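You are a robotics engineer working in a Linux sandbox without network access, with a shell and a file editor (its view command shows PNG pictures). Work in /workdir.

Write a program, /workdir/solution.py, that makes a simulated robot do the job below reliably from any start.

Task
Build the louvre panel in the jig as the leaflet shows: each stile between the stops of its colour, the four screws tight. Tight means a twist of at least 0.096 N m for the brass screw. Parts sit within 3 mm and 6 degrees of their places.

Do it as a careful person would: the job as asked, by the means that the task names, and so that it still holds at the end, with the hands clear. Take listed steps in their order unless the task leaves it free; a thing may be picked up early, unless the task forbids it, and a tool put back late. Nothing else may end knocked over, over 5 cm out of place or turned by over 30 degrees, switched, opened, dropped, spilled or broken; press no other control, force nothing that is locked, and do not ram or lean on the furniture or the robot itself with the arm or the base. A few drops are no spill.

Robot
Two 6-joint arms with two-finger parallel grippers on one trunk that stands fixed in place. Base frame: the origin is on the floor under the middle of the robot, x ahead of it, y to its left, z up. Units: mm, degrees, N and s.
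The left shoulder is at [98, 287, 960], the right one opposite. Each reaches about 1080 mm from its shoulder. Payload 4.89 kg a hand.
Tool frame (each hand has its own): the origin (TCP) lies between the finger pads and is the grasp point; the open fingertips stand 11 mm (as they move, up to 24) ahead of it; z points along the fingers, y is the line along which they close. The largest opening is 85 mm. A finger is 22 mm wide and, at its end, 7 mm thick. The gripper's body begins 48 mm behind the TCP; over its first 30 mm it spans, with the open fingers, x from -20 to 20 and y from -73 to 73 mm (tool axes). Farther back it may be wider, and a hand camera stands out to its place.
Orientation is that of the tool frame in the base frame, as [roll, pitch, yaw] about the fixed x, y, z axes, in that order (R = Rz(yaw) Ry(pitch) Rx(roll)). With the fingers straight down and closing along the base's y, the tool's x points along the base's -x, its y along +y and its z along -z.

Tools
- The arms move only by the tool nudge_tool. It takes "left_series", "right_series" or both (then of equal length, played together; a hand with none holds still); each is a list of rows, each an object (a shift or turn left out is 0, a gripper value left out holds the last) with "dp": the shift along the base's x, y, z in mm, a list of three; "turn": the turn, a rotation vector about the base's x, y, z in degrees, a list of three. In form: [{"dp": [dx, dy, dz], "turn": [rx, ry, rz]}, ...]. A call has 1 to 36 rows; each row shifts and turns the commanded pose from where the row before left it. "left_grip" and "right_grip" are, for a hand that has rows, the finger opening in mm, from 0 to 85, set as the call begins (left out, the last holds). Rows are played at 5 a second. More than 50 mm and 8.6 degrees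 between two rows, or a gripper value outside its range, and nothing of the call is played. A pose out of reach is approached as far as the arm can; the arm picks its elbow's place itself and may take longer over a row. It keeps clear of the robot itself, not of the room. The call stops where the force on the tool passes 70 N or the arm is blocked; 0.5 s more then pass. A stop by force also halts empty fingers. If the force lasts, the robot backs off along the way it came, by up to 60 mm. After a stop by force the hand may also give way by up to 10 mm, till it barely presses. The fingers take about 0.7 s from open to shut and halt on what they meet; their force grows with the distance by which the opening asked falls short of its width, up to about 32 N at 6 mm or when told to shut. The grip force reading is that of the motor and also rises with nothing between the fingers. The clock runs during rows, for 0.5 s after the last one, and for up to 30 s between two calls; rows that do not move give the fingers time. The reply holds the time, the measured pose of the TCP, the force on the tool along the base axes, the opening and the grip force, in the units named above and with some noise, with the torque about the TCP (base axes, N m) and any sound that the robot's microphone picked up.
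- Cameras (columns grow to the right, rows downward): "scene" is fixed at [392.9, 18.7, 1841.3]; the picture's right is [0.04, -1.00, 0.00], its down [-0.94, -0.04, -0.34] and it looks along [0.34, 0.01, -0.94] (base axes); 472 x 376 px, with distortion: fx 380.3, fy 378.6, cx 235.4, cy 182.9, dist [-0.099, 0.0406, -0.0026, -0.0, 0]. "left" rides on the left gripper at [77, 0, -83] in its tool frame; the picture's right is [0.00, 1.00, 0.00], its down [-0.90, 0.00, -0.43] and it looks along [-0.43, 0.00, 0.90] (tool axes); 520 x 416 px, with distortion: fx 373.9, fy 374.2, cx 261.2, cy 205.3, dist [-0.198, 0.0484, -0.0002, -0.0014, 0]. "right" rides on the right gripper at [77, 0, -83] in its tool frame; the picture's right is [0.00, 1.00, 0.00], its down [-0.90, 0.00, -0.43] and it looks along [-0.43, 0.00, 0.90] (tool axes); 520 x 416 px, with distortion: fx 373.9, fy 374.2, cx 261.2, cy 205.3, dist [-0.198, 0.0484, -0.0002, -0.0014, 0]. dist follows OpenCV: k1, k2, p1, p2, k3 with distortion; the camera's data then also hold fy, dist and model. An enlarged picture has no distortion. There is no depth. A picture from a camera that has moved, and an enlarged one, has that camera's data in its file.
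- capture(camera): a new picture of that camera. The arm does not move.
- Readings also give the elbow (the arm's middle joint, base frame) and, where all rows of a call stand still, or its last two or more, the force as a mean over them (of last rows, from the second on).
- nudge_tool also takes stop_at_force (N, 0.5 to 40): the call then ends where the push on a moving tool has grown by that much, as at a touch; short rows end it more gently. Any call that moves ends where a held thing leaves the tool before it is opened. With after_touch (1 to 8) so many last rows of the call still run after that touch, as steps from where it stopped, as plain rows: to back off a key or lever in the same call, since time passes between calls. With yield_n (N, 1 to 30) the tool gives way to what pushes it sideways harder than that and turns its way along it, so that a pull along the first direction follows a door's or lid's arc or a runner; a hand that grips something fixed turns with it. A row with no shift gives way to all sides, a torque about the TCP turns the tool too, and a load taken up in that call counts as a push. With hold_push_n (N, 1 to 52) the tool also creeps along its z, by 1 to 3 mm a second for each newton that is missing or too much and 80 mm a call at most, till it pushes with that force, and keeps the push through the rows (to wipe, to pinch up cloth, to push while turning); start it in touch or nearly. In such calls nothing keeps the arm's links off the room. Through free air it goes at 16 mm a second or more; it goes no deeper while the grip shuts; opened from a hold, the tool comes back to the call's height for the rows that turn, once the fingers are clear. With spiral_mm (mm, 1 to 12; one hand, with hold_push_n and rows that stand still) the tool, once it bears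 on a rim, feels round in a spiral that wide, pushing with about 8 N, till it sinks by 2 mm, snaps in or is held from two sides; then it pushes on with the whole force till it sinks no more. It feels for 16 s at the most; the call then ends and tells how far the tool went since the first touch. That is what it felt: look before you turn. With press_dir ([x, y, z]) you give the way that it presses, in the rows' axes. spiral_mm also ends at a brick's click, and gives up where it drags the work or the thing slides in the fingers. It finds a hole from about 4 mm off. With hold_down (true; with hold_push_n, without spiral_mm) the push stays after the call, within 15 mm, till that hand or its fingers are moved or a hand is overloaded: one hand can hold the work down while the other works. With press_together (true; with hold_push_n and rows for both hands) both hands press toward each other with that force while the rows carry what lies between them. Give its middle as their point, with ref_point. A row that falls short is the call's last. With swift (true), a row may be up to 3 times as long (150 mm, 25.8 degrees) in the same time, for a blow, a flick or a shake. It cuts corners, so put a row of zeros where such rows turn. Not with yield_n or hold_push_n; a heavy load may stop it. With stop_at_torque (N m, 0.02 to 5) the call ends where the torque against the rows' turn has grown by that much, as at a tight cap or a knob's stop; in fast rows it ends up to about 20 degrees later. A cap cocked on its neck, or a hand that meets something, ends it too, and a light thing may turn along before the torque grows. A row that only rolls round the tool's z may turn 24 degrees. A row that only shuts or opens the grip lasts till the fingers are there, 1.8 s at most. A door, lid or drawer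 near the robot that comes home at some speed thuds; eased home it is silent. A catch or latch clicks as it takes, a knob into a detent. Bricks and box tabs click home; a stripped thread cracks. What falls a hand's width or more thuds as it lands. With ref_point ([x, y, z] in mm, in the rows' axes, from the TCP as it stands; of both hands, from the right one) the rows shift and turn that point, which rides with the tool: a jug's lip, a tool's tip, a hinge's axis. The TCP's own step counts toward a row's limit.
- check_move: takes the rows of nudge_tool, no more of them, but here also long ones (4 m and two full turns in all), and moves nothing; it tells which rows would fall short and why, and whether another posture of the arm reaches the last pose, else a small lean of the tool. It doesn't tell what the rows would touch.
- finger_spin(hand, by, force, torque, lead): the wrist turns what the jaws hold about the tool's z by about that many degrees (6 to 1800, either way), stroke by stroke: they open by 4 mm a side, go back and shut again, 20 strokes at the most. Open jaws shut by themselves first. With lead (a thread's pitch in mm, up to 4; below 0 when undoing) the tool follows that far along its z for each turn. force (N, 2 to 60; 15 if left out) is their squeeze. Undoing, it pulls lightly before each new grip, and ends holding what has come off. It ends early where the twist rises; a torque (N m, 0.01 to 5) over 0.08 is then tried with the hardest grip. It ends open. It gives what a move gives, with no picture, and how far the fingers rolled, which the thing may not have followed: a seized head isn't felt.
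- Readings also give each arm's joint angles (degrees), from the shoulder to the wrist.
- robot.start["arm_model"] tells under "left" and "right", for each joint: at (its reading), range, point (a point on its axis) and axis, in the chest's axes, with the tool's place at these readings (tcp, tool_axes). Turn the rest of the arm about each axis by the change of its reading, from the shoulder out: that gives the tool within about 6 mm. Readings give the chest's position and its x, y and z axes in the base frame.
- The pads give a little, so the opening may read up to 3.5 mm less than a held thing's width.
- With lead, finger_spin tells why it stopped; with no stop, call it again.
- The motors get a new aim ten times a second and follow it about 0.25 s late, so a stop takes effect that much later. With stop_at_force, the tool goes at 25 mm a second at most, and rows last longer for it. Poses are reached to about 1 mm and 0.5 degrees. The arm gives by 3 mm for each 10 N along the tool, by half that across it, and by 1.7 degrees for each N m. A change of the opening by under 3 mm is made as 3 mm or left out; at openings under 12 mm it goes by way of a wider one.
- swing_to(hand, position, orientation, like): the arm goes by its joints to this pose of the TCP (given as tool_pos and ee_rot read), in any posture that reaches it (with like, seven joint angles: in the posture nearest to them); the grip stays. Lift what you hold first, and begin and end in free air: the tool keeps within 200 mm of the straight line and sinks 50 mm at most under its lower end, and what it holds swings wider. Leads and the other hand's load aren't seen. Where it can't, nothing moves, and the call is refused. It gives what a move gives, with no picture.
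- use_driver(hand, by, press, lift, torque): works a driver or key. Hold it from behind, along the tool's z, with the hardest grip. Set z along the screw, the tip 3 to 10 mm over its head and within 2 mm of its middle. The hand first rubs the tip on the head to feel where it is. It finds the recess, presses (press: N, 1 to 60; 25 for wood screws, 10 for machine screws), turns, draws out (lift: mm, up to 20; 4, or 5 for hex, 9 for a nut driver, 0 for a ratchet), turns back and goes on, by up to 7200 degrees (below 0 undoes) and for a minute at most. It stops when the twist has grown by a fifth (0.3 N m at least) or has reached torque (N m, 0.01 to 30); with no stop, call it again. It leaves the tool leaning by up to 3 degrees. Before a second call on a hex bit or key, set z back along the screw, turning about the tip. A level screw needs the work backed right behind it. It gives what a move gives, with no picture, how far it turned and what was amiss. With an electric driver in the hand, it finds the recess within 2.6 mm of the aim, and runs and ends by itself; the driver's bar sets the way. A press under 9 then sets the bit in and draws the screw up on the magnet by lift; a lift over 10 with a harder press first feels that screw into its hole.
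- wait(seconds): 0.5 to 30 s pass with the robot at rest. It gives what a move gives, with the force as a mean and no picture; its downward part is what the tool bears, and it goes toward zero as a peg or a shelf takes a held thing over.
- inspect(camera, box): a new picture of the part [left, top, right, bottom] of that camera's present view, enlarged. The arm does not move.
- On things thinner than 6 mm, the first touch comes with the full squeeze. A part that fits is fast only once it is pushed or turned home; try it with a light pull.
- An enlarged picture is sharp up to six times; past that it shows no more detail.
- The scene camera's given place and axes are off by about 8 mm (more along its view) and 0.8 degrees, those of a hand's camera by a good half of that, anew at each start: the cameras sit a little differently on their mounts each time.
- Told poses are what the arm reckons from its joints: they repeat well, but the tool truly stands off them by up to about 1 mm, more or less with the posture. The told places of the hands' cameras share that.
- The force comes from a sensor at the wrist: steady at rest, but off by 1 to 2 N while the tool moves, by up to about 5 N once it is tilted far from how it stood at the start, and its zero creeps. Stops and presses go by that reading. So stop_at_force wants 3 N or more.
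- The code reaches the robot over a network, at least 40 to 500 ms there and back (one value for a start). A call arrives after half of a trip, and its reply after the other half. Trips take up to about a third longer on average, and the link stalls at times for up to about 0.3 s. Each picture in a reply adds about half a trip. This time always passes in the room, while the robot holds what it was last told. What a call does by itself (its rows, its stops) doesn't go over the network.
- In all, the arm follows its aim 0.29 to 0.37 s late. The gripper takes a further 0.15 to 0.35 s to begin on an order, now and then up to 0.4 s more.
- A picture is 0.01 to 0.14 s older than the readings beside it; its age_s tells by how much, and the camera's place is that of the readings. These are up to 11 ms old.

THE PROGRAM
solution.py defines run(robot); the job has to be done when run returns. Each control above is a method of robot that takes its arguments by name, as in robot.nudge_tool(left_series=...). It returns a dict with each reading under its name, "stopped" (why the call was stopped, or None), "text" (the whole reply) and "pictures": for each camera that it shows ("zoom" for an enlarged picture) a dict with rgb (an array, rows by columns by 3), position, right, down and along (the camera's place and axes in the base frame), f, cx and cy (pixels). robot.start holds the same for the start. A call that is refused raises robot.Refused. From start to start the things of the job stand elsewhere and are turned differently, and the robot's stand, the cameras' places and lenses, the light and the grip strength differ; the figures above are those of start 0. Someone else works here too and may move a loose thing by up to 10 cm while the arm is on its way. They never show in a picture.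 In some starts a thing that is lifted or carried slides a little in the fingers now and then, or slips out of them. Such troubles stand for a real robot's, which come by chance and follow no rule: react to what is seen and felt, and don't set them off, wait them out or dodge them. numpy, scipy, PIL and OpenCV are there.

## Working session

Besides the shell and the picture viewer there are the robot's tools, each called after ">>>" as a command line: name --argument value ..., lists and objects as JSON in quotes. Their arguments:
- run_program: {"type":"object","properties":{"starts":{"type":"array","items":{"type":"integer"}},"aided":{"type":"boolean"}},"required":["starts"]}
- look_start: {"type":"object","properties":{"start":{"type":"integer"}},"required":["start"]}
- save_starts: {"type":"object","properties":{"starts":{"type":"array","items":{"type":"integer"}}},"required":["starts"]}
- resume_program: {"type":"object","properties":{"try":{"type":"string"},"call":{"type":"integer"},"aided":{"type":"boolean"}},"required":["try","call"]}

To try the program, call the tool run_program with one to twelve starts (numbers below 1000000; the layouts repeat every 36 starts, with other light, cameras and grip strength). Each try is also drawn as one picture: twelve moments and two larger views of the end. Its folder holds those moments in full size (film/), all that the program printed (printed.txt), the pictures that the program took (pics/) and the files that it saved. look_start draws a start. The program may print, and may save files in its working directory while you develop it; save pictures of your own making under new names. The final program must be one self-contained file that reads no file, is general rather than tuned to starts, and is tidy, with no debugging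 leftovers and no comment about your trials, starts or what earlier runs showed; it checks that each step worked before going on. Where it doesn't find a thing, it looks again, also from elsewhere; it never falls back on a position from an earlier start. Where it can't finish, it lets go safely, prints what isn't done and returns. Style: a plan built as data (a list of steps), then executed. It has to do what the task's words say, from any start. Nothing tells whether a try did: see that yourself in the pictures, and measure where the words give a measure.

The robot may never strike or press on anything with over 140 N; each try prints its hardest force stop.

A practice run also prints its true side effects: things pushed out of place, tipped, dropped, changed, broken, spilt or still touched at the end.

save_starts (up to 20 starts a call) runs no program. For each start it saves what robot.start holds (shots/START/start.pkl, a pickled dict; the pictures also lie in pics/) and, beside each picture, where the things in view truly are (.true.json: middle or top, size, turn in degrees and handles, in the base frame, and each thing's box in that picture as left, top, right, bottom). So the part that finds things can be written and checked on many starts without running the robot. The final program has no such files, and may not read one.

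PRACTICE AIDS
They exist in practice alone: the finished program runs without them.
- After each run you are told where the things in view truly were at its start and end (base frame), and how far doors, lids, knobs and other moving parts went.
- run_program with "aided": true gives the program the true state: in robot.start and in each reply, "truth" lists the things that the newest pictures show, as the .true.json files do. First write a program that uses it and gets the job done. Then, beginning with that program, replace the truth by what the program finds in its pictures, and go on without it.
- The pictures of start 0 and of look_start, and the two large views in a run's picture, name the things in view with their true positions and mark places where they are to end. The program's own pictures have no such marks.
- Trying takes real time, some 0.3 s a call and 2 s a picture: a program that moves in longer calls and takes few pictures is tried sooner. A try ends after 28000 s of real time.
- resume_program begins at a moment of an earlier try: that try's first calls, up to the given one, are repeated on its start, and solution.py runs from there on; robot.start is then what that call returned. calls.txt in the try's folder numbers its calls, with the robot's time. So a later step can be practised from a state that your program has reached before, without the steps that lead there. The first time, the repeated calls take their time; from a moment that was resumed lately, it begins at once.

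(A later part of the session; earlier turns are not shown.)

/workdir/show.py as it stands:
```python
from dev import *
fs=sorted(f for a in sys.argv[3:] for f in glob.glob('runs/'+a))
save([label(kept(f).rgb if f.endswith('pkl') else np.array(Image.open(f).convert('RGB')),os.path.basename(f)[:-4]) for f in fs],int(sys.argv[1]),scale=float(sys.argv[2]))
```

```bash
cd /workdir && cat > w.sh <<'EOF'
#!/bin/sh
# w.sh RUN FROM TO [pattern] [width]: log lines between two call numbers
sed 's/  */ /g;s/\[ /[/g' /workdir/runs/$1*/printed.txt | awk -F'[][ ]' -v a=$2 -v b=$3 '/^\[/ && $2>=a && $2<=b' | grep -E "${4:-.}" | cut -c1-${5:-170}
EOF
chmod +x w.sh; ./w.sh 029_start33 60 192; echo; ./w.sh 029_start22 425 528 'watch|sight|slid|slat at|taken'
```

```text
[64 120] found red stile <[919.3 -311.3 759.2] r[0.1 -0.1 -1.4]>
[64 120] found blue stile <[820.7 -370.1 758.6] r[0. 0.1 175.8]>
[64 120] found rail 1 <[803.3 -574.9 757.7] r[-0. -0. -0.1]>
[64 120] found rail 2 <[765.4 -658.9 757.1] r[-0.1 0. 22.9]>
[64 120] found bead 1 <[843. -513.4 754.2] r[-0. 0. 177.9]>
[64 120] found bead 2 <[845.3 -451.5 754.6] r[0. -0.1 177.9]>
[65 127] DONE 2 clear the jig tries 0 cpu 12.38
[68 132] refit red stile 0.90 0.79 <[918.7 -311.2 758.8] r[0.3 -0. -1.4]> [-0.58 0.05 -0.32 0.16 0.06 -0.03]
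[68 132] grasp red stile 1.47 30.00 40.00 <[-0. 0. 16.7] r[180. 0. 180.]>
[71 138] refit red stile 0.91 0.74 <[919.1 -311.9 758.4] r[-0. -0.1 -1.3]> [0.34 -0.69 0.4 -0.01 -0.08 0.04]
[74 146] gripped 29.90 [0.51 0.08 0.38] [-0.57 -0.07 -0.5 -0.1 -0.1 -0.06]
[79 155] load 29.90 1.00 1.00 [-0.11 -0.11 0.53 -0.07 -0.04 0.08]
[82 164] down None True [0.5 -0.4 0.6] [0.04 0.04 -0.01] [0.11 -0.37 3.53 0.03 -0.24 0.16]
[84 168] against [1.1 -0.4 -1.3] [-0.19 0.03 4.93 0.03 -0.14 -0.04]
[85 170] down None True [0.8 -0.1 0.8] [0. 0.06 -0.02] [0.2 -0.1 0.53 0.03 -0.14 0.16]
[90 179] refit red stile 0.84 0.65 <[738.1 -99.6 770.6] r[0.1 -0.1 -89.8]> [0.06 0.3 0.08 -0.1 0.07 0.04]
[90 179] MISS red stile [-0.15 0.24 0. 0.35 0.24 0. ]
[91 181] DONE 3 lay the red stile tries 0 cpu 12.84
[94 186] refit blue stile 0.82 0.80 <[820.1 -369.8 758.3] r[-0.1 0. 175.8]> [-0.69 0.37 -0.22 0.16 0.03 0.01]
[94 186] grasp blue stile 1.00 30.00 40.00 <[-2.2 0. 18. ] r[180. -8. -0.]>
[97 192] refit blue stile 1.00 1.00 <[820.6 -370.7 758.5] r[-0. 0.1 175.8]> [0.54 -0.91 0.54 0. -0.11 -0.02]
[101 201] gripped 29.90 [-0.57 -0.39 0.85] [-0.67 0.05 -0. -0.12 -0.29 0.03]
[106 210] load 29.90 0.92 0.63 [0.04 0.15 0.54 -0.07 0.02 -0.03]
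[109 220] down None True [0.7 -0.5 0.6] [-0.01 0.02 0.04] [-0.02 0.34 3.54 0.03 0.12 -0.01]
[111 223] against [0. -0.9 -1.5] [0.48 0.34 4.64 -0.07 0.12 -0.01]
[112 226] down None True [-0.1 0. 0.9] [-0.05 -0.02 0.02] [0. -0.3 0.44 -0.07 0.02 -0.03]
[117 235] refit red stile 0.86 0.74 <[738.1 -99.3 770.4] r[-0. 0. -89.8]> [0.07 0.35 0.44 0.01 0. -0.02]
[117 235] refit blue stile 0.95 0.94 <[918.8 -99.6 770.2] r[-0.1 -0.4 90.1]> [0.36 0.31 -0.25 0.46 -0.12 0.12]
[117 235] MISS blue stile [0.95 0.33 0. 0.73 0.33 0. ]
[118 237] DONE 4 lay the blue stile tries 0 cpu 13.60
[121 242] refit rail 1 1.00 1.00 <[803. -574.4 757.1] r[-0. -0. -0.]> [-0.28 0.5 -0.64 -0. 0. 0.06]
[121 242] grasp rail 1 0.00 30.00 40.00 <[-0. 0. 16.7] r[180. 0. 180.]>
[124 248] refit rail 1 1.00 1.00 <[802.8 -575.4 757.9] r[0. -0.1 0. ]> [-0.19 -0.94 -0.06 0.01 -0.12 0.01]
[128 257] gripped 29.90 [0.34 0.14 0.31] [-0.44 0.06 0.3 0.3 0.1 0.09]
[133 267] load 29.90 1.00 0.98 [0.15 0.13 -0.39 -0.03 0.09 -0.03]
[133 267] offset red stile 1.00 [2. 0.22 1.86 0.29 0.3 0.17] [-0.33 0.05 -0.31]
[133 267] offset blue stile 0.00 [2. 1.5 2. 0.3 0.3 0.2] [0. 0. 0.]
[135 275] down None True [-0.7 -0.1 1.8] [-0.04 0.17 0.02] [0.93 -0.23 0.22 -0.03 -0.01 0.1 ]
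[140 283] refit blue stile 0.96 0.95 <[918.7 -99.7 770.2] r[-0. -0. 90.]> [-0.07 -0.1 0.16 0.03 -0. -0.11]
[140 283] refit red stile 0.85 0.71 <[737.9 -99.4 770.5] r[-0. 0. -89.9]> [-0.23 -0.13 0.51 0.01 0.01 -0.07]
[140 283] refit rail 1 0.93 0.65 <[829.1 21.4 769.5] r[-0.1 0. -0. ]> [0.24 0.99 -0.41 -0.04 0.04 0.01]
[140 283] MISS rail 1 [0.81 0.81 0. 0.81 1.04 0. ]
[141 285] DONE 5 fit the left rail tries 0 cpu 14.14
[144 290] refit rail 2 0.96 0.74 <[764.9 -659.1 756.8] r[-0.1 0. 22.8]> [-0.5 -0.26 -0.22 0.02 0.02 -0.17]
[144 290] grasp rail 2 0.00 30.00 40.00 <[-0. 0. 16.7] r[180. 0. 180.]>
[147 296] refit rail 2 0.94 0.84 <[764.9 -658.7 758. ] r[0. -0.1 23. ]> [0.02 0.47 -0.04 0.05 -0.1 0.22]
[151 305] gripped 29.90 [0.5 0.58 0.45] [0.3 0.36 -0.4 -0.01 -0.22 -0.3 ]
[156 314] load 29.90 0.99 0.94 [-0.28 0.22 0. -0.06 0.06 -0.25]
[156 314] offset red stile 1.00 [1.97 0.2 1.84 0.29 0.3 0.17] [-0.09 0.03 -0.27]
[156 314] offset blue stile 0.00 [2. 1.5 2. 0.3 0.3 0.2] [0. 0. 0.]
[158 320] down None True [0.5 -0.1 0.1] [0.08 0.05 0.03] [-0.17 0.16 23.97 -0.26 -0.14 0.15]
[159 321] down None True [0.7 0.1 1.5] [0.04 0.09 0.01] [-0.17 0.16 23.97 -0.26 -0.14 0.15]
[163 327] down [-0. -1. -0.] True [0.4 0.1 0.6] [0.03 0.04 0. ] [-0.37 -0.84 23.97 -0.26 -0.14 0.15]
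[164 328] down [-0. -1. -0.] True [-0.3 -0.2 0.9] [0.06 -0.13 0. ] [-0.37 -0.84 23.87 -0.26 -0.14 0.15]
[167 332] down [0. 1. 0.] True [1.1 -1.5 0.6] [0.1 0.1 0.09] [-0.17 0.46 23.97 -0.26 -0.04 0.35]
[168 334] down [0. 1. 0.] True [0.8 -1.2 0.2] [0.1 -0.09 0.04] [-0.17 0.36 23.77 -0.26 -0.14 0.25]
[172 339] down [1.5 -0. 0. ] True [1.3 -0.5 -0.5] [-0.02 -0.03 0.04] [2.23 0.56 17.87 0.24 -0.44 0.15]
[173 341] down [1.5 -0. 0. ] True [0.6 -0.4 1.3] [-0.02 0.04 0.03] [2.23 0.56 17.87 0.24 -0.34 0.15]
[178 348] down [-1.5 0. -0. ] True [1.3 -0.2 -0.2] [-0.03 0.11 0.03] [-1.87 -0.24 19.67 -0.16 0.36 0.15]
[179 349] down [-1.5 0. -0. ] True [-0.2 -0.4 1.1] [0.05 -0.12 0.02] [-1.17 -0.24 17.97 -0.06 0.16 0.05]
[184 356] down [-0. -2. -0.] True [1. -0.1 -0.6] [0.11 0.11 -0.05] [0.23 -1.44 17.97 0.04 0.06 0.35]
[185 357] down [-0. -2. -0.] True [0.6 -0.4 0.4] [0.12 -0.01 -0.06] [0.03 -1.44 17.87 0.04 0.06 0.35]
[190 364] down [0. 2. 0.] True [0.3 -4. 0.4] [-0.02 -0.02 0.28] [0.73 1.56 18.07 -0.16 -0.04 0.35]
[191 365] down [0. 2. 0.] True [0.7 -3.7 0.6] [-0.07 0.01 0.26] [0.73 1.56 18.07 -0.16 -0.04 0.35]
[192 367] TROUBLE fit the right rail the rail 2 does not go down into its place None None

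[427 912] DONE 11 slide in slat 5 tries 0 cpu 26.89
[444 947] watch 0.98 0.95 [-0.25 -5.21 -4.52 -0.59 -0.25 0.22]
[448 958] taken over 7.30 [-3.54 0.45 1.55] [0. 0.07 0.29] [-1.02 0.45 0.13 -0.31 0.46 0.15]
[455 978] watch 1.00 1.00 [1.08 0.32 5.67 -0.07 -0.12 0.09]
[457 980] sight [2.07 4.93 -0.12] 0.57 [-0. 0.72 0. -0. 0. -0.28] -0.04
[459 983] slat at 0 0 31 <[0.4 0.3 54. ] r[0. -0.3 0.2]>
[460 986] slid True 35.69 [1.3 -0.6 1.1] [-0.12 0.13 0.15]
[464 992] watch 1.00 1.00 [-1.17 -0.28 0.65 0.3 -0.16 0.12]
[466 994] sight [-0.22 -0.33 -0.16] 0.68 [0. 0.12 -0. -0. -0. 0.01] -0.15
[470 1000] slat at 0 -0.80 31 <[-0.4 -0.7 54.3] r[0.1 0.1 -0.2]>
[471 1002] slid True 32.52 [2.1 0.6 1.3] [-0.16 0.12 0.12]
[475 1008] watch 1.00 1.00 [-0.96 -0.2 0.87 0.23 0.08 0.02]
[477 1010] sight [-0.14 -0.37 0.08] 0.97 [0. 0.1 0. -0. 0. 0.09] -0.59
[481 1016] slat at 1 0 31 <[1.3 0. 53.5] r[-0.4 0. 0.1]>
[482 1018] slid True 42.79 [0. 0.5 1.3] [-0.2 0.14 0.16]
[486 1023] watch 1.00 1.00 [-0.64 -0.55 1.13 0.28 -0.14 -0.01]
[488 1025] sight [-0.03 -0.1 -0.14] 0.97 [0. 0.09 0. -0. 0. 0.08] -0.53
[489 1027] slat at -1 0 30 <[-1.3 -0.3 54.3] r[0. 0. -0.]>
[490 1030] slid False 30.84 [3.4 -1. 1.9] [-0.18 0.07 0.1 ]
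[494 1036] watch 1.00 1.00 [-0.98 -0.45 1.16 0.18 0.09 -0.05]
[496 1038] sight [-0.13 -0.25 0.09] 0.64 [0. 0.02 0. -0. 0. 0.05] -0.47
[500 1043] slat at 0 0.80 29 <[0.1 1.4 53.6] r[0.1 -0. 0. ]>
[501 1046] slid True 35.00 [1.4 -1.1 1.2] [-0.24 0.14 0.09]
[505 1052] watch 1.00 1.00 [-0.73 -0.79 1.54 0.19 -0.12 -0.12]
[507 1054] sight [0.13 0.63 -0.12] 0.65 [0. 0.08 0. -0. 0. 0.06] -0.20
[509 1057] slat at 1.80 -0.40 31 <[1.5 -0.6 54.1] r[0.1 -0.2 0. ]>
[510 1059] slid True 41.42 [1.1 0.4 1. ] [-0.19 0.12 0.14]
[514 1064] watch 1.00 1.00 [-0.93 -0.56 1.46 0.13 -0.81 -0.08]
[516 1066] sight [-0.09 -0.05 -0.81] 0.76 [0. 0.08 -0. -0. 0. 0.06] -0.40
[518 1070] slat at -1.80 -0.40 31 <[-1.4 -0.6 54.4] r[-0.1 0. -0.1]>
[519 1072] slid True 43.92 [2.3 1.4 1.2] [-0.17 -0.07 0.03]
[523 1077] watch 1.00 1.00 [-0.7 -0.98 1.39 0.24 -0.1 0. ]
[525 1079] sight [0.22 -0.06 -0.1 ] 0.71 [-0. 0.01 0. -0. 0. 0.01] -0.66
[526 1080] slat at 0 -1.60 32 <[-0.1 -1.9 54. ] r[-0.1 0. -0.2]>
[527 1082] slid True 45.67 [0.8 1.7 2.5] [-0.07 0.13 0.07]
[528 1084] TROUBLE slide in slat 6 the slat does not enter its grooves None None
```

```bash
cd /workdir && for r in 029_start17 029_start22; do ./w.sh $r 150 455 'watch|sight|slid |slat at|MISS slat' 110 | sed 's/^\[[0-9 ]*\] //' | tr '\n' '|' | sed 's/MISS\([^|]*\)|/MISS\1\n/g; s/watch [0-9.]* [0-9.]* /w/g; s/ r\[[^]]*\]>//g' | cut -c1-520; done; python3 show.py 3 1 '029_start33/v0156*' '029_start33/v0133*' '029_start33/v0140*'
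```

```text
w[-0.33 -4.14 -5.55 -0.5 -0.48 0.28]|w[1.31 1.18 6.49 -0.14 -0.17 0.18]|sight [1.36 5.31 -0.17] 0.51 [0. 0.22 0. -0. 0. -0.04] -1.11|slat at 0 0 12 <[0.3 0.1 54.1]|slid True 36.75 [0.3 -0.3 0.3] [0. 0.04 0.01]|w[0.33 0.66 2.98 0.04 -3.01 0.17]|sight [0.53 1.79 -3.01] 0.72 [0. 0.08 -0. -0. -0. 0.05] -1.03|slat at 0 -0.80 12 <[0.4 -0.6 54.5]|slid False 11.84 [0.1 0. 1.2] [0.09 0.1 -0.06]|MISS slat 1 [0. 0.59 -0.66 0. 0.86 -0.85]
w[1.13 -3.44 -8.55 -0.5 -4.19 0.14]|w[1.21 1.06 5.14 -0.07 -0.09 0.13]|sight [1.63 4.04 -0.09] 0.41 [-0. 0.82 0. -0. -0. -0.37] -0.91|slat at 0 0 12 <[-0.3 0.3 53.7]|slid False 12.96 [0.2 -0.5 -1.7] [-0.03 0.17 -0.07]|MISS slat 2 [0. 0.51 -0.6 0. 0.62 -0.66]
w[1.8 -1.53 -1.85 -1.25 -0.75 0.71]|w[-0.43 0.14 2.3 0.09 0.39 -0.03]|sight [0.31 1.4 0.39] 0.73 [-0. 0.27 0. -0. -0. -0.12] -0.73|slat at 0 0 12 <[0.3 -0.5 54.1]|slid True 17.20 [0.2 0.4 -0.1] [0. 0.03 0.02]|MISS slat 3 [0. 0.47 -0.54 0. 0.59 -0.61]
w[2.41 -1.77 -16.45 -0.97 -1.13 0.62]|w[-0.31 -0.43 0.77 0.23 0.53 -0.06]|sight [0.12 -0.39 0.53] 0.61 [-0. 0.26 0. 0. 0. -0.17] -0.61|slat at 0 0 13 <[0.2 -0.2 54.4]|slid False 13.90 [-0.8 0.8 1.8] [0.03 -0.01 -0.06]|MISS slat 4 [0. 0.57 -0.57 0. 0.84 -0.78]
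w[0.37 -1.57 -1.05 -0.95 -0.76 0.83]|w[-0.24 -0.23 2.17 0.09 0.49 -0.04]|sight [0.27 1.18 0.49] 0.64 [-0. 0.17 0. 0. 0. -0.15] -0.93|slat at 0 0 22 <[0.3 0.6 54. ]|slid False 20.88 [0. -0.6 -0.2] [0.07 0.01 -0.01]|MISS slat 5 [0. 0.71 -0.66 0. 0.66 -0.63]
w[1.85 -1.74 -1.23 -0.82 -0.55 0.61]|w[-0.66 0.3 2.19 0.2 0.44 0.06]|sight [-0.22 1.6 0.44] 0.74 [0. 0.19 -0. 0. -0. -0.06] -0.52|slat at 0 0 29 <[-0.5 0.3 54.3]|slid False 28.75 [-1.2 -0.3 -0.6] [-0.01 0.05 -0.05]|MISS slat 6 [0. 0.42 -0.42 0. 0.61 -0.58]
w[-0.12 -5.12 -4.17 -0.51 -0.07 0.14]|w[0.61 0.19 5.9 -0.07 -0.31 0.05]|sight [1.43 4.96 -0.31] 0.70 [-0. 0.8 -0. -0. -0. -0.28] -0.25|slat at 0 0 12 <[-0.3 0.2 53.9]|slid False 11.26 [1. -0.9 0.9] [-0.12 0.12 0.07]|MISS slat 1 [0. 0.72 -0.85 -0. 1.8 -1.62]
w[0.51 -4.62 -4.41 -0.55 -0.16 0.19]|w[0.32 0.49 5.74 -0.06 0.23 0.02]|sight [1.2 4.62 0.23] 0.13 [-0. 0.26 0. -0. 0. -0.12] -0.13|slat at 0 0 12 <[-0.5 0.2 53.4]|slid True 36.28 [1.4 -1.6 0.9] [-0.04 0.01 0.03]|w[-0.69 0.75 1.82 0.17 -0.08 -0. ]|sight [0.16 0.99 -0.08] 0.75 [-0. 0.81 -0. -0. -0. -0.32] 0.12|slat at 0 -0.80 12 <[0.2 -0.2 53.9]|slid False 12.21 [1.2 -0.4 0.6] [-0.06 0.12 0.12]|MISS slat 2 [0. 0.62 -0.72 0. 1.09 -1.05]
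w[-0.19 -4.79 -4.67 -0.51 -0.04 0.18]|w[0.71 1.23 5.83 -0.07 -0.06 0.13]|sight [1.09 4.96 -0.06] 0.17 [-0. 0.31 0. 0. 0. -0.17] -0.30|slat at 0 0 12 <[0.2 0.2 53.5]|slid True 37.22 [0.7 -0.7 0.6] [-0.11 0.03 0.07]|w[-0.45 0.89 0.83 0.18 -0. 0.06]|sight [0.2 -0.15 -0. ] 0.54 [-0. 0.67 0. -0. 0. -0.29] 0.02|slat at 0 -0.80 12 <[-0.3 -0.9 53.9]|slid False 12.23 [0.3 0.4 3.5] [-0.14 0.21 -0.06]|MISS slat 3 [0. 0.41 -0.55 0. 0.96 -1.03]
w[0.21 -3.95 -4.29 -0.54 -0.15 0.27]|w[0.13 -0.44 5.28 -0.08 -0.2 0.07]|sight [0.86 4.3 -0.2 ] 0.73 [-0. 0.61 0. -0. 0. -0.19] -0.14|slat at 0 0 12 <[-0.2 -0.1 53.7]|slid False 11.56 [1.3 -1. 1. ] [-0.04 0.19 0.01]|MISS slat 4 [0. 0.72 -0.68 0. 1.05 -0.96]
w[0.76 -1.63 -1.03 -1.09 -0.74 0.67]|w[-1.09 -0.69 1.62 0.05 0.57 0.01]|sight [-0.22 0.72 0.57] 0.63 [-0. 0.53 0. -0. 0. -0.15] -0.19|slat at 0 0 20 <[0.5 -0.1 54.4]|slid False 20.83 [1.5 1. 2. ] [-0.07 0.1 0.14]|MISS slat 5 [0. 0.61 -0.58 0. 0.94 -0.86]
w[-0.25 -5.21 -4.52 -0.59 -0.25 0.22]|w[1.08 0.32 5.67 -0.07 -0.12 0.09]|
```

View /workdir/pics/s.png

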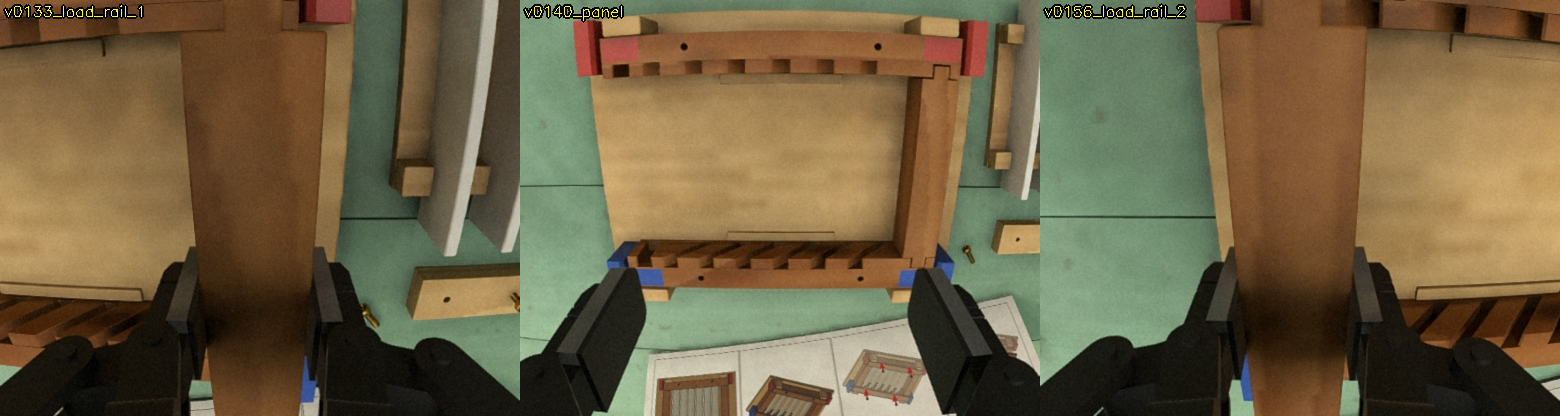

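```bash
cd /workdir && ./w.sh 029_start33 193 262 'load|offset red|down' | head -24; python3 show.py 3 1 '029_start33/v019*' '029_start33/v024*'; ls runs/029_start33/film
```

```text
[197 373] load 32.50 0.64 0.50 [2.67 0. 6.93 -0.2 -18.24 -0.04]
[197 373] offset red stile 0.89 [2. 0.21 1.98 0.29 0.3 0.17] [1.92 0.01 0.05]
[201 382] down None True [4. -0.8 -1.6] [0.07 -0.42 0.02] [-0.34 -0.36 29.83 0.79 0.02 0.03]
[202 383] down None True [4.8 -1. -1.7] [0.12 -0.41 0. ] [-0.34 -0.36 29.73 0.79 0.02 0.03]
[207 390] down [-0. -1. -0.] True [-0.5 -0.6 -0.2] [0.12 -0.1 -0.01] [0.46 -1.26 29.33 -0.35 0.22 0. ]
[208 391] down [-0. -1. -0.] True [-0.7 -0.6 -0.3] [0.12 -0.13 -0.01] [0.36 -1.26 29.43 -0.35 0.22 0. ]
[213 398] down [0. 1. 0.] True [-1. -1. -1.] [0.07 -0.15 0.08] [0.16 0.84 29.43 0.02 0.12 0.18]
[214 400] down [0. 1. 0.] True [-0.5 -1.2 -1.4] [0.11 -0.04 0.04] [0.96 0.74 29.33 0.21 0.02 0.11]
[217 404] down [1.5 -0. 0. ] True [0.1 -1. -1. ] [0.06 -0.01 0.09] [1.76 0.24 28.23 0.12 0.02 -0.25]
[218 406] down [1.5 -0. 0. ] True [-0.8 -1. -0.7] [0.1 -0.16 0.05] [1.66 0.04 29.63 0.12 0.02 -0.25]
[223 412] down [-1.5 0. -0. ] True [2.2 -2.4 -0.9] [0.17 -0.24 0.05] [-1.54 0.04 30.73 0.02 -0.28 -0.12]
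[224 414] down [-1.5 0. -0. ] True [1.8 -2.3 -0.4] [0.13 -0.23 0.08] [-1.74 0.24 31.43 0.02 -0.28 -0.02]
[229 420] down [-0. -2. -0.] True [-0.6 0.1 -1.2] [0.09 -0.09 -0.03] [0.56 -1.86 28.53 -0.07 -0.28 -0.29]
[230 422] down [-0. -2. -0.] True [-0.7 0. -0.5] [0.06 -0.13 0.01] [0.76 -2.06 27.83 -0.07 -0.28 -0.19]
[235 428] down [0. 2. 0.] True [-0.7 -4. -0.8] [0.07 -0.21 0.22] [0.06 2.04 29.43 -0.17 -0.18 0.24]
[236 430] down [0. 2. 0.] True [-0.5 -4.3 -0.5] [0.09 -0.16 0.26] [0.16 2.04 28.53 -0.36 -0.18 0.4 ]
[237 432] TROUBLE fit the right rail the rail 2 does not go down into its place None None
[242 438] load 32.00 0.83 0.78 [0.62 0.45 -13.67 -0.26 -12.27 -0.26]
[242 438] offset red stile 0.29 [0.3 0.45 1.2 0.29 0.29 0.18] [-1.61 2.47 0.87]
[246 445] down None True [-1.3 -0.5 -1.4] [0.04 -0.21 0.06] [-5.37 -0.85 38.84 1.68 -2.45 -0.57]
[247 447] down None True [-1.4 -2. -1. ] [0.13 -0.17 0.03] [-5.47 -1.25 32.74 1.52 -2.75 -0.27]
[252 454] down [-0. -1. -0.] True [-1.9 -1.4 -0.6] [0.22 -0.28 -0.05] [-5.27 -1.55 32.14 1.59 -1.65 -0.23]
[253 456] down [-0. -1. -0.] True [-1.9 -0.5 -0.6] [0.13 -0.27 -0.01] [-5.67 -1.75 31.64 1.59 -1.55 -0.33]
[258 462] down [0. 1. 0.] True [-1.9 -0.7 -0.9] [0.17 -0.24 -0.02] [-6.27 -1.55 32.74 1.5 -1.65 -0.38]
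00_0s.png
01_27s.png
02_49s.png
03_75s.png
04_97s.png
05_127s.png
06_174s.png
07_221s.png
08_275s.png
09_341s.png
10_424s.png
11_501s.png
```

View /workdir/pics/s.png

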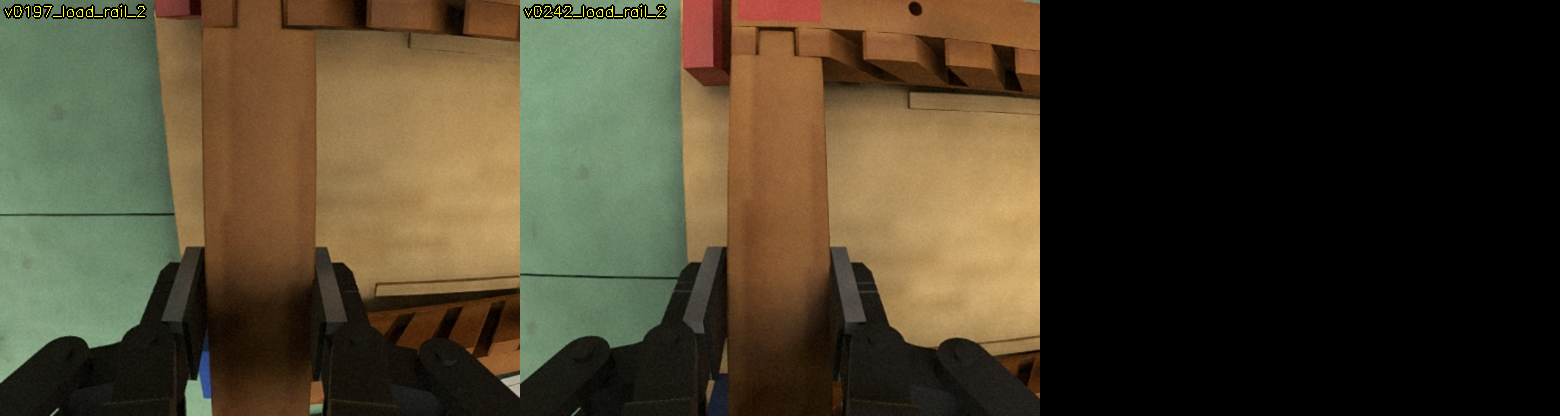

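```bash
cd /workdir && ./w.sh 029_start17 440 512 'refit bead|grasp|gripped|load|MISS|STOP|found bead' 150; ./w.sh 029_start17 530 705 'hole |standing|lying|grasp|gripped|load|screw down|refit screw . |STOP' 150; python3 show.py 3 1 '029_start17/v0536*' '029_start17/v0550*' '029_start17/v0610*' '029_start17/v0664*' '029_start17/v060[0-9]*' | head
```

```text
[445 891] MISS slat 6 [0. 0.42 -0.42 0. 0.61 -0.58]
[449 898] refit bead 1 0.89 0.71 <[814.1 -447.3 753.9] r[0.2 -0. 174.9]> [-0.41 0.61 0.03 -0.15 0.05 0.02]
[449 898] grasp bead 1 1.55 30.00 40.00 <[-0. 0. 20.6] r[180. 0. 180.]>
[452 903] refit bead 1 1.00 1.00 <[814. -448. 754.1] r[-0.2 -0. -5.1]> [-0.12 -0.7 0.19 -0.01 -0.06 -0.03]
[454 909] gripped 30.00 [0.11 0.82 -0.24] [0.29 -0.18 -0.53 -0.07 0.24 0.29]
[456 912] STOP nudge_tool stopped in row 3 (right hand): the held thing left the tool; the commanded pose is now the measured one
[467 929] found bead 1 <[814. -449.9 753.4] r[-0. 0.1 174.1]>
[467 929] found bead 2 <[845.5 -396.3 753.5] r[0. 0.1 176.3]>
[470 935] refit bead 1 0.90 0.72 <[814.2 -449.5 753.9] r[0.2 -0.2 174.1]> [0.23 0.38 0.47 -0.17 0.27 0. ]
[470 935] grasp bead 1 1.55 30.00 40.00 <[-0. 0. 20.6] r[180. 0. 180.]>
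[473 941] refit bead 1 1.00 1.00 <[813.7 -450.1 754.3] r[-0.2 0. -5.9]> [-0.52 -0.63 0.4 -0.02 -0.16 -0.03]
[478 950] gripped 30.00 [-0.14 0.67 0.04] [0.58 -0.25 -0.47 0.01 0.28 0.01]
[483 959] load 30.00 0.97 0.97 [0.19 -0. -1.16 0.13 0.01 -0.03]
[494 982] refit bead 1 1.00 1.00 <[868.7 -49.3 791.8] r[0.1 -0. 89.9]> [0.24 0.45 -0.12 -0.17 0.07 -0.06]
[494 982] MISS bead 1 [-0.13 0.52 -0.26 -0.05 0.52 -0.16]
[498 989] refit bead 2 0.85 0.84 <[845.3 -395.9 754.1] r[-0. -0.1 176.3]> [-0.14 0.41 0.61 0.04 0.21 0.04]
[498 989] grasp bead 2 1.55 30.00 40.00 <[0. -0. 20.6] r[180. 0. -0.]>
[501 995] refit bead 2 0.97 0.96 <[845.1 -396.4 754.2] r[-0. -0. 176.3]> [-0.25 -0.57 0.13 -0.01 -0.09 -0.03]
[504 1002] gripped 30.00 [-0.2 0.81 0.19] [0.29 0.03 -0.19 -0.19 0.18 0.12]
[507 1009] STOP nudge_tool stopped in row 14 (right hand): the held thing left the tool; the commanded pose is now the measured one
[536 1057] hole 0.51 [873.43 -120.48 796. ] [0.98 0.58 0. ]
[536 1057] TROUBLE stand screw 1 in its hole the screw hole is not to be seen None None
[540 1061] hole 0.57 [873.47 -120.43 796. ] [1.02 0.63 0. ]
[540 1061] TROUBLE stand screw 1 in its hole the screw hole is not to be seen None None
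[544 1065] hole 0.55 [873.59 -120.43 796. ] [1.13 0.63 0. ]
[544 1065] TROUBLE stand screw 1 in its hole the screw hole is not to be seen None None
[547 1069] DONE 15 stand screw 1 in its hole tries 2 cpu 24.08
[550 1073] hole 1.00 [873.78 19.74 796. ] [1.06 0.8 0. ]
[553 1077] standing [0.35 0.7 0.69 0.21]
[553 1077] grasp screw 2 1.04 9.00 19.00 <[-2.6 0. 29.9] r[180. 16. 180.]>
[556 1080] refit screw 2 0.68 0.64 <[926.2 196.2 756. ] r[0. -0. -14.5]> [-0.33 0.27 0. 0. -0.02 0. ]
[559 1086] gripped 8.80 [-0.06 -1.53 0.44] [0.36 -0.23 -0.03 -0.05 -0.18 -0. ]
[564 1094] load 8.80 0.90 0.84 [1.4 -4.08 -3.8 0.98 -0.39 0.03]
[566 1100] screw down 0 0 True [-0.7 -1. 1. ] [0.49 0.08 5.49 -0.07 -0.15 0.24]
[569 1102] load 8.80 0.95 0.91 [-0.15 0.11 0.12 0.93 0.52 0. ]
[571 1108] screw down 0 0 True [-1. -1.8 2.7] [0.05 -0.15 5.54 -0.08 0.04 0.24]
[574 1110] load 8.80 0.93 0.82 [-0.07 0.05 0.08 -0.26 0.51 -0. ]
[576 1115] screw down 1 0 True [-0.2 -1.7 1.7] [0.16 -0. 5.31 -0.04 -0.04 0.26]
[579 1118] load 8.80 0.95 0.91 [-0.06 0.14 0.06 0.46 0.2 0. ]
[581 1123] screw down -1 0 True [-0.3 -2.2 2.3] [0.16 -0.12 5.63 -0.05 0.3 0.17]
[584 1126] load 8.80 0.92 0.84 [-0.05 0.12 0.13 0.17 -0.46 -0. ]
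[588 1133] screw down 0 1 True [0. -1.6 2. ] [0.57 -0.67 5.76 0.12 -0.16 0.17]
[591 1136] load 8.80 0.94 0.81 [-0.09 0.15 0.17 0.25 0.52 0. ]
[594 1142] screw down 0 -1 True [0.7 -2.2 1.5] [0.07 -0.41 4.97 0.24 -0.19 0.23]
[597 1145] load 8.80 0.95 0.91 [1.23 -3.39 0.47 -16.56 -6.07 -0.02]
[600 1152] screw down 1 1 True [0.2 -1.4 1.1] [-0.35 0.4 3.15 -0.12 -0.17 -0.18]
[603 1154] load 8.80 0.91 0.84 [0.05 -0.73 -9.31 7.34 2.6 0.02]
[606 1161] screw down -1 -1 False [-0.1 -1.5 0.1] [-0.1 0.21 -0.07 0.05 -0.09 -0.15]
[610 1166] refit screw 2 0.31 0.31 <[874.7 20.2 799. ] r[-0.2 -0.1 -71.2]> [0.87 0.48 -0.01 -0.12 0.2 -0. ]
[610 1166] TROUBLE stand screw 2 in its hole the screw does not stand in its hole None None
[615 1172] hole 1.00 [873.57 19.67 796. ] [0.85 0.73 -0. ]
[627 1191] standing [0.35 0.34 0.79 0.19]
[627 1191] grasp screw 2 2.13 9.00 19.00 <[-0.5 -0.2 30.1] r[180. 10. -155.]>
[630 1195] refit screw 2 0.82 0.81 <[920.9 245.7 756. ] r[0. -0. -11.4]> [-0.24 -0.27 -0. 0.01 -0.01 -0. ]
[632 1200] gripped 8.80 [-0.08 -1.32 1.23] [0.35 0.24 -0.3 0.25 0.17 -0.22]
[637 1207] load 8.80 0.88 0.72 [2.32 -1.83 -1.3 -8.23 -7.58 -0.1 ]
[639 1211] screw down 0 0 True [0.1 -1.7 0.8] [0.28 0.9 13.81 -0.21 -0.07 -0.07]
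[642 1214] load 8.80 0.93 0.90 [-0.16 0.02 -0.37 1.38 0.84 -0.01]
[646 1219] screw down 0 0 True [-0.4 -1. 2.4] [0.08 0.86 13.56 -0.05 0.02 -0.07]
[649 1222] load 8.80 0.84 0.69 [2.95 -3.35 -5.11 -4.84 -4.35 -0.02]
[653 1229] screw down 1 0 True [0.3 -2. 0.8] [-3.97 2.28 8.24 -2.51 -2.48 -0.12]
[656 1232] load 8.80 1.00 1.00 [7.42 -8.27 -12.86 -13.15 -11.42 -0.26]
[660 1240] screw down -1 0 True [0.6 -1.4 1.1] [-9.05 5.53 -5.54 -15.03 -13.55 -0.41]
[664 1244] refit screw 2 0.31 0.27 <[873.7 19.6 799. ] r[-0.2 -0. -71.2]> [0.15 -0.07 0.02 -0.08 0.14 -0. ]
[664 1244] TROUBLE stand screw 2 in its hole the screw does not stand in its hole None None
[669 1251] hole 1.00 [873.61 19.76 796. ] [0.89 0.82 -0. ]
[681 1270] standing [0.36 0.42 0.24 0.32]
[687 1278] lying 0.78 <[950.9 18.9 743.3] r[-1.9 83. -150. ]>
[693 1287] lying 1.00 <[926.5 391.3 743.2] r[-4.9 83. 135. ]>
[693 1287] grasp screw 2 100.00
[693 1287] grasp screw 2 16.06 24.00 34.00 <[-21.8 -0.6 2.7] r[96.9 -1. 97.9]>
[696 1292] refit screw 2 0.94 0.80 <[926.3 392. 743.3] r[-4.9 83. 135. ]> [-0.26 0.7 0.08 -0.01 0.01 -0.09]
[700 1300] gripped 24.40 [1.26 -0.6 1.09] [-0.32 -0.16 -0.02 0.09 0.09 -0.23]
[703 1305] STOP nudge_tool stopped in row 9 (left hand): the held thing left the tool; the commanded pose is now the measured one
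[703 1305] TROUBLE stand screw 2 in its hole the left hand was held up on its way stopped in row 9 (left hand): the held thing left the tool; the comm
```

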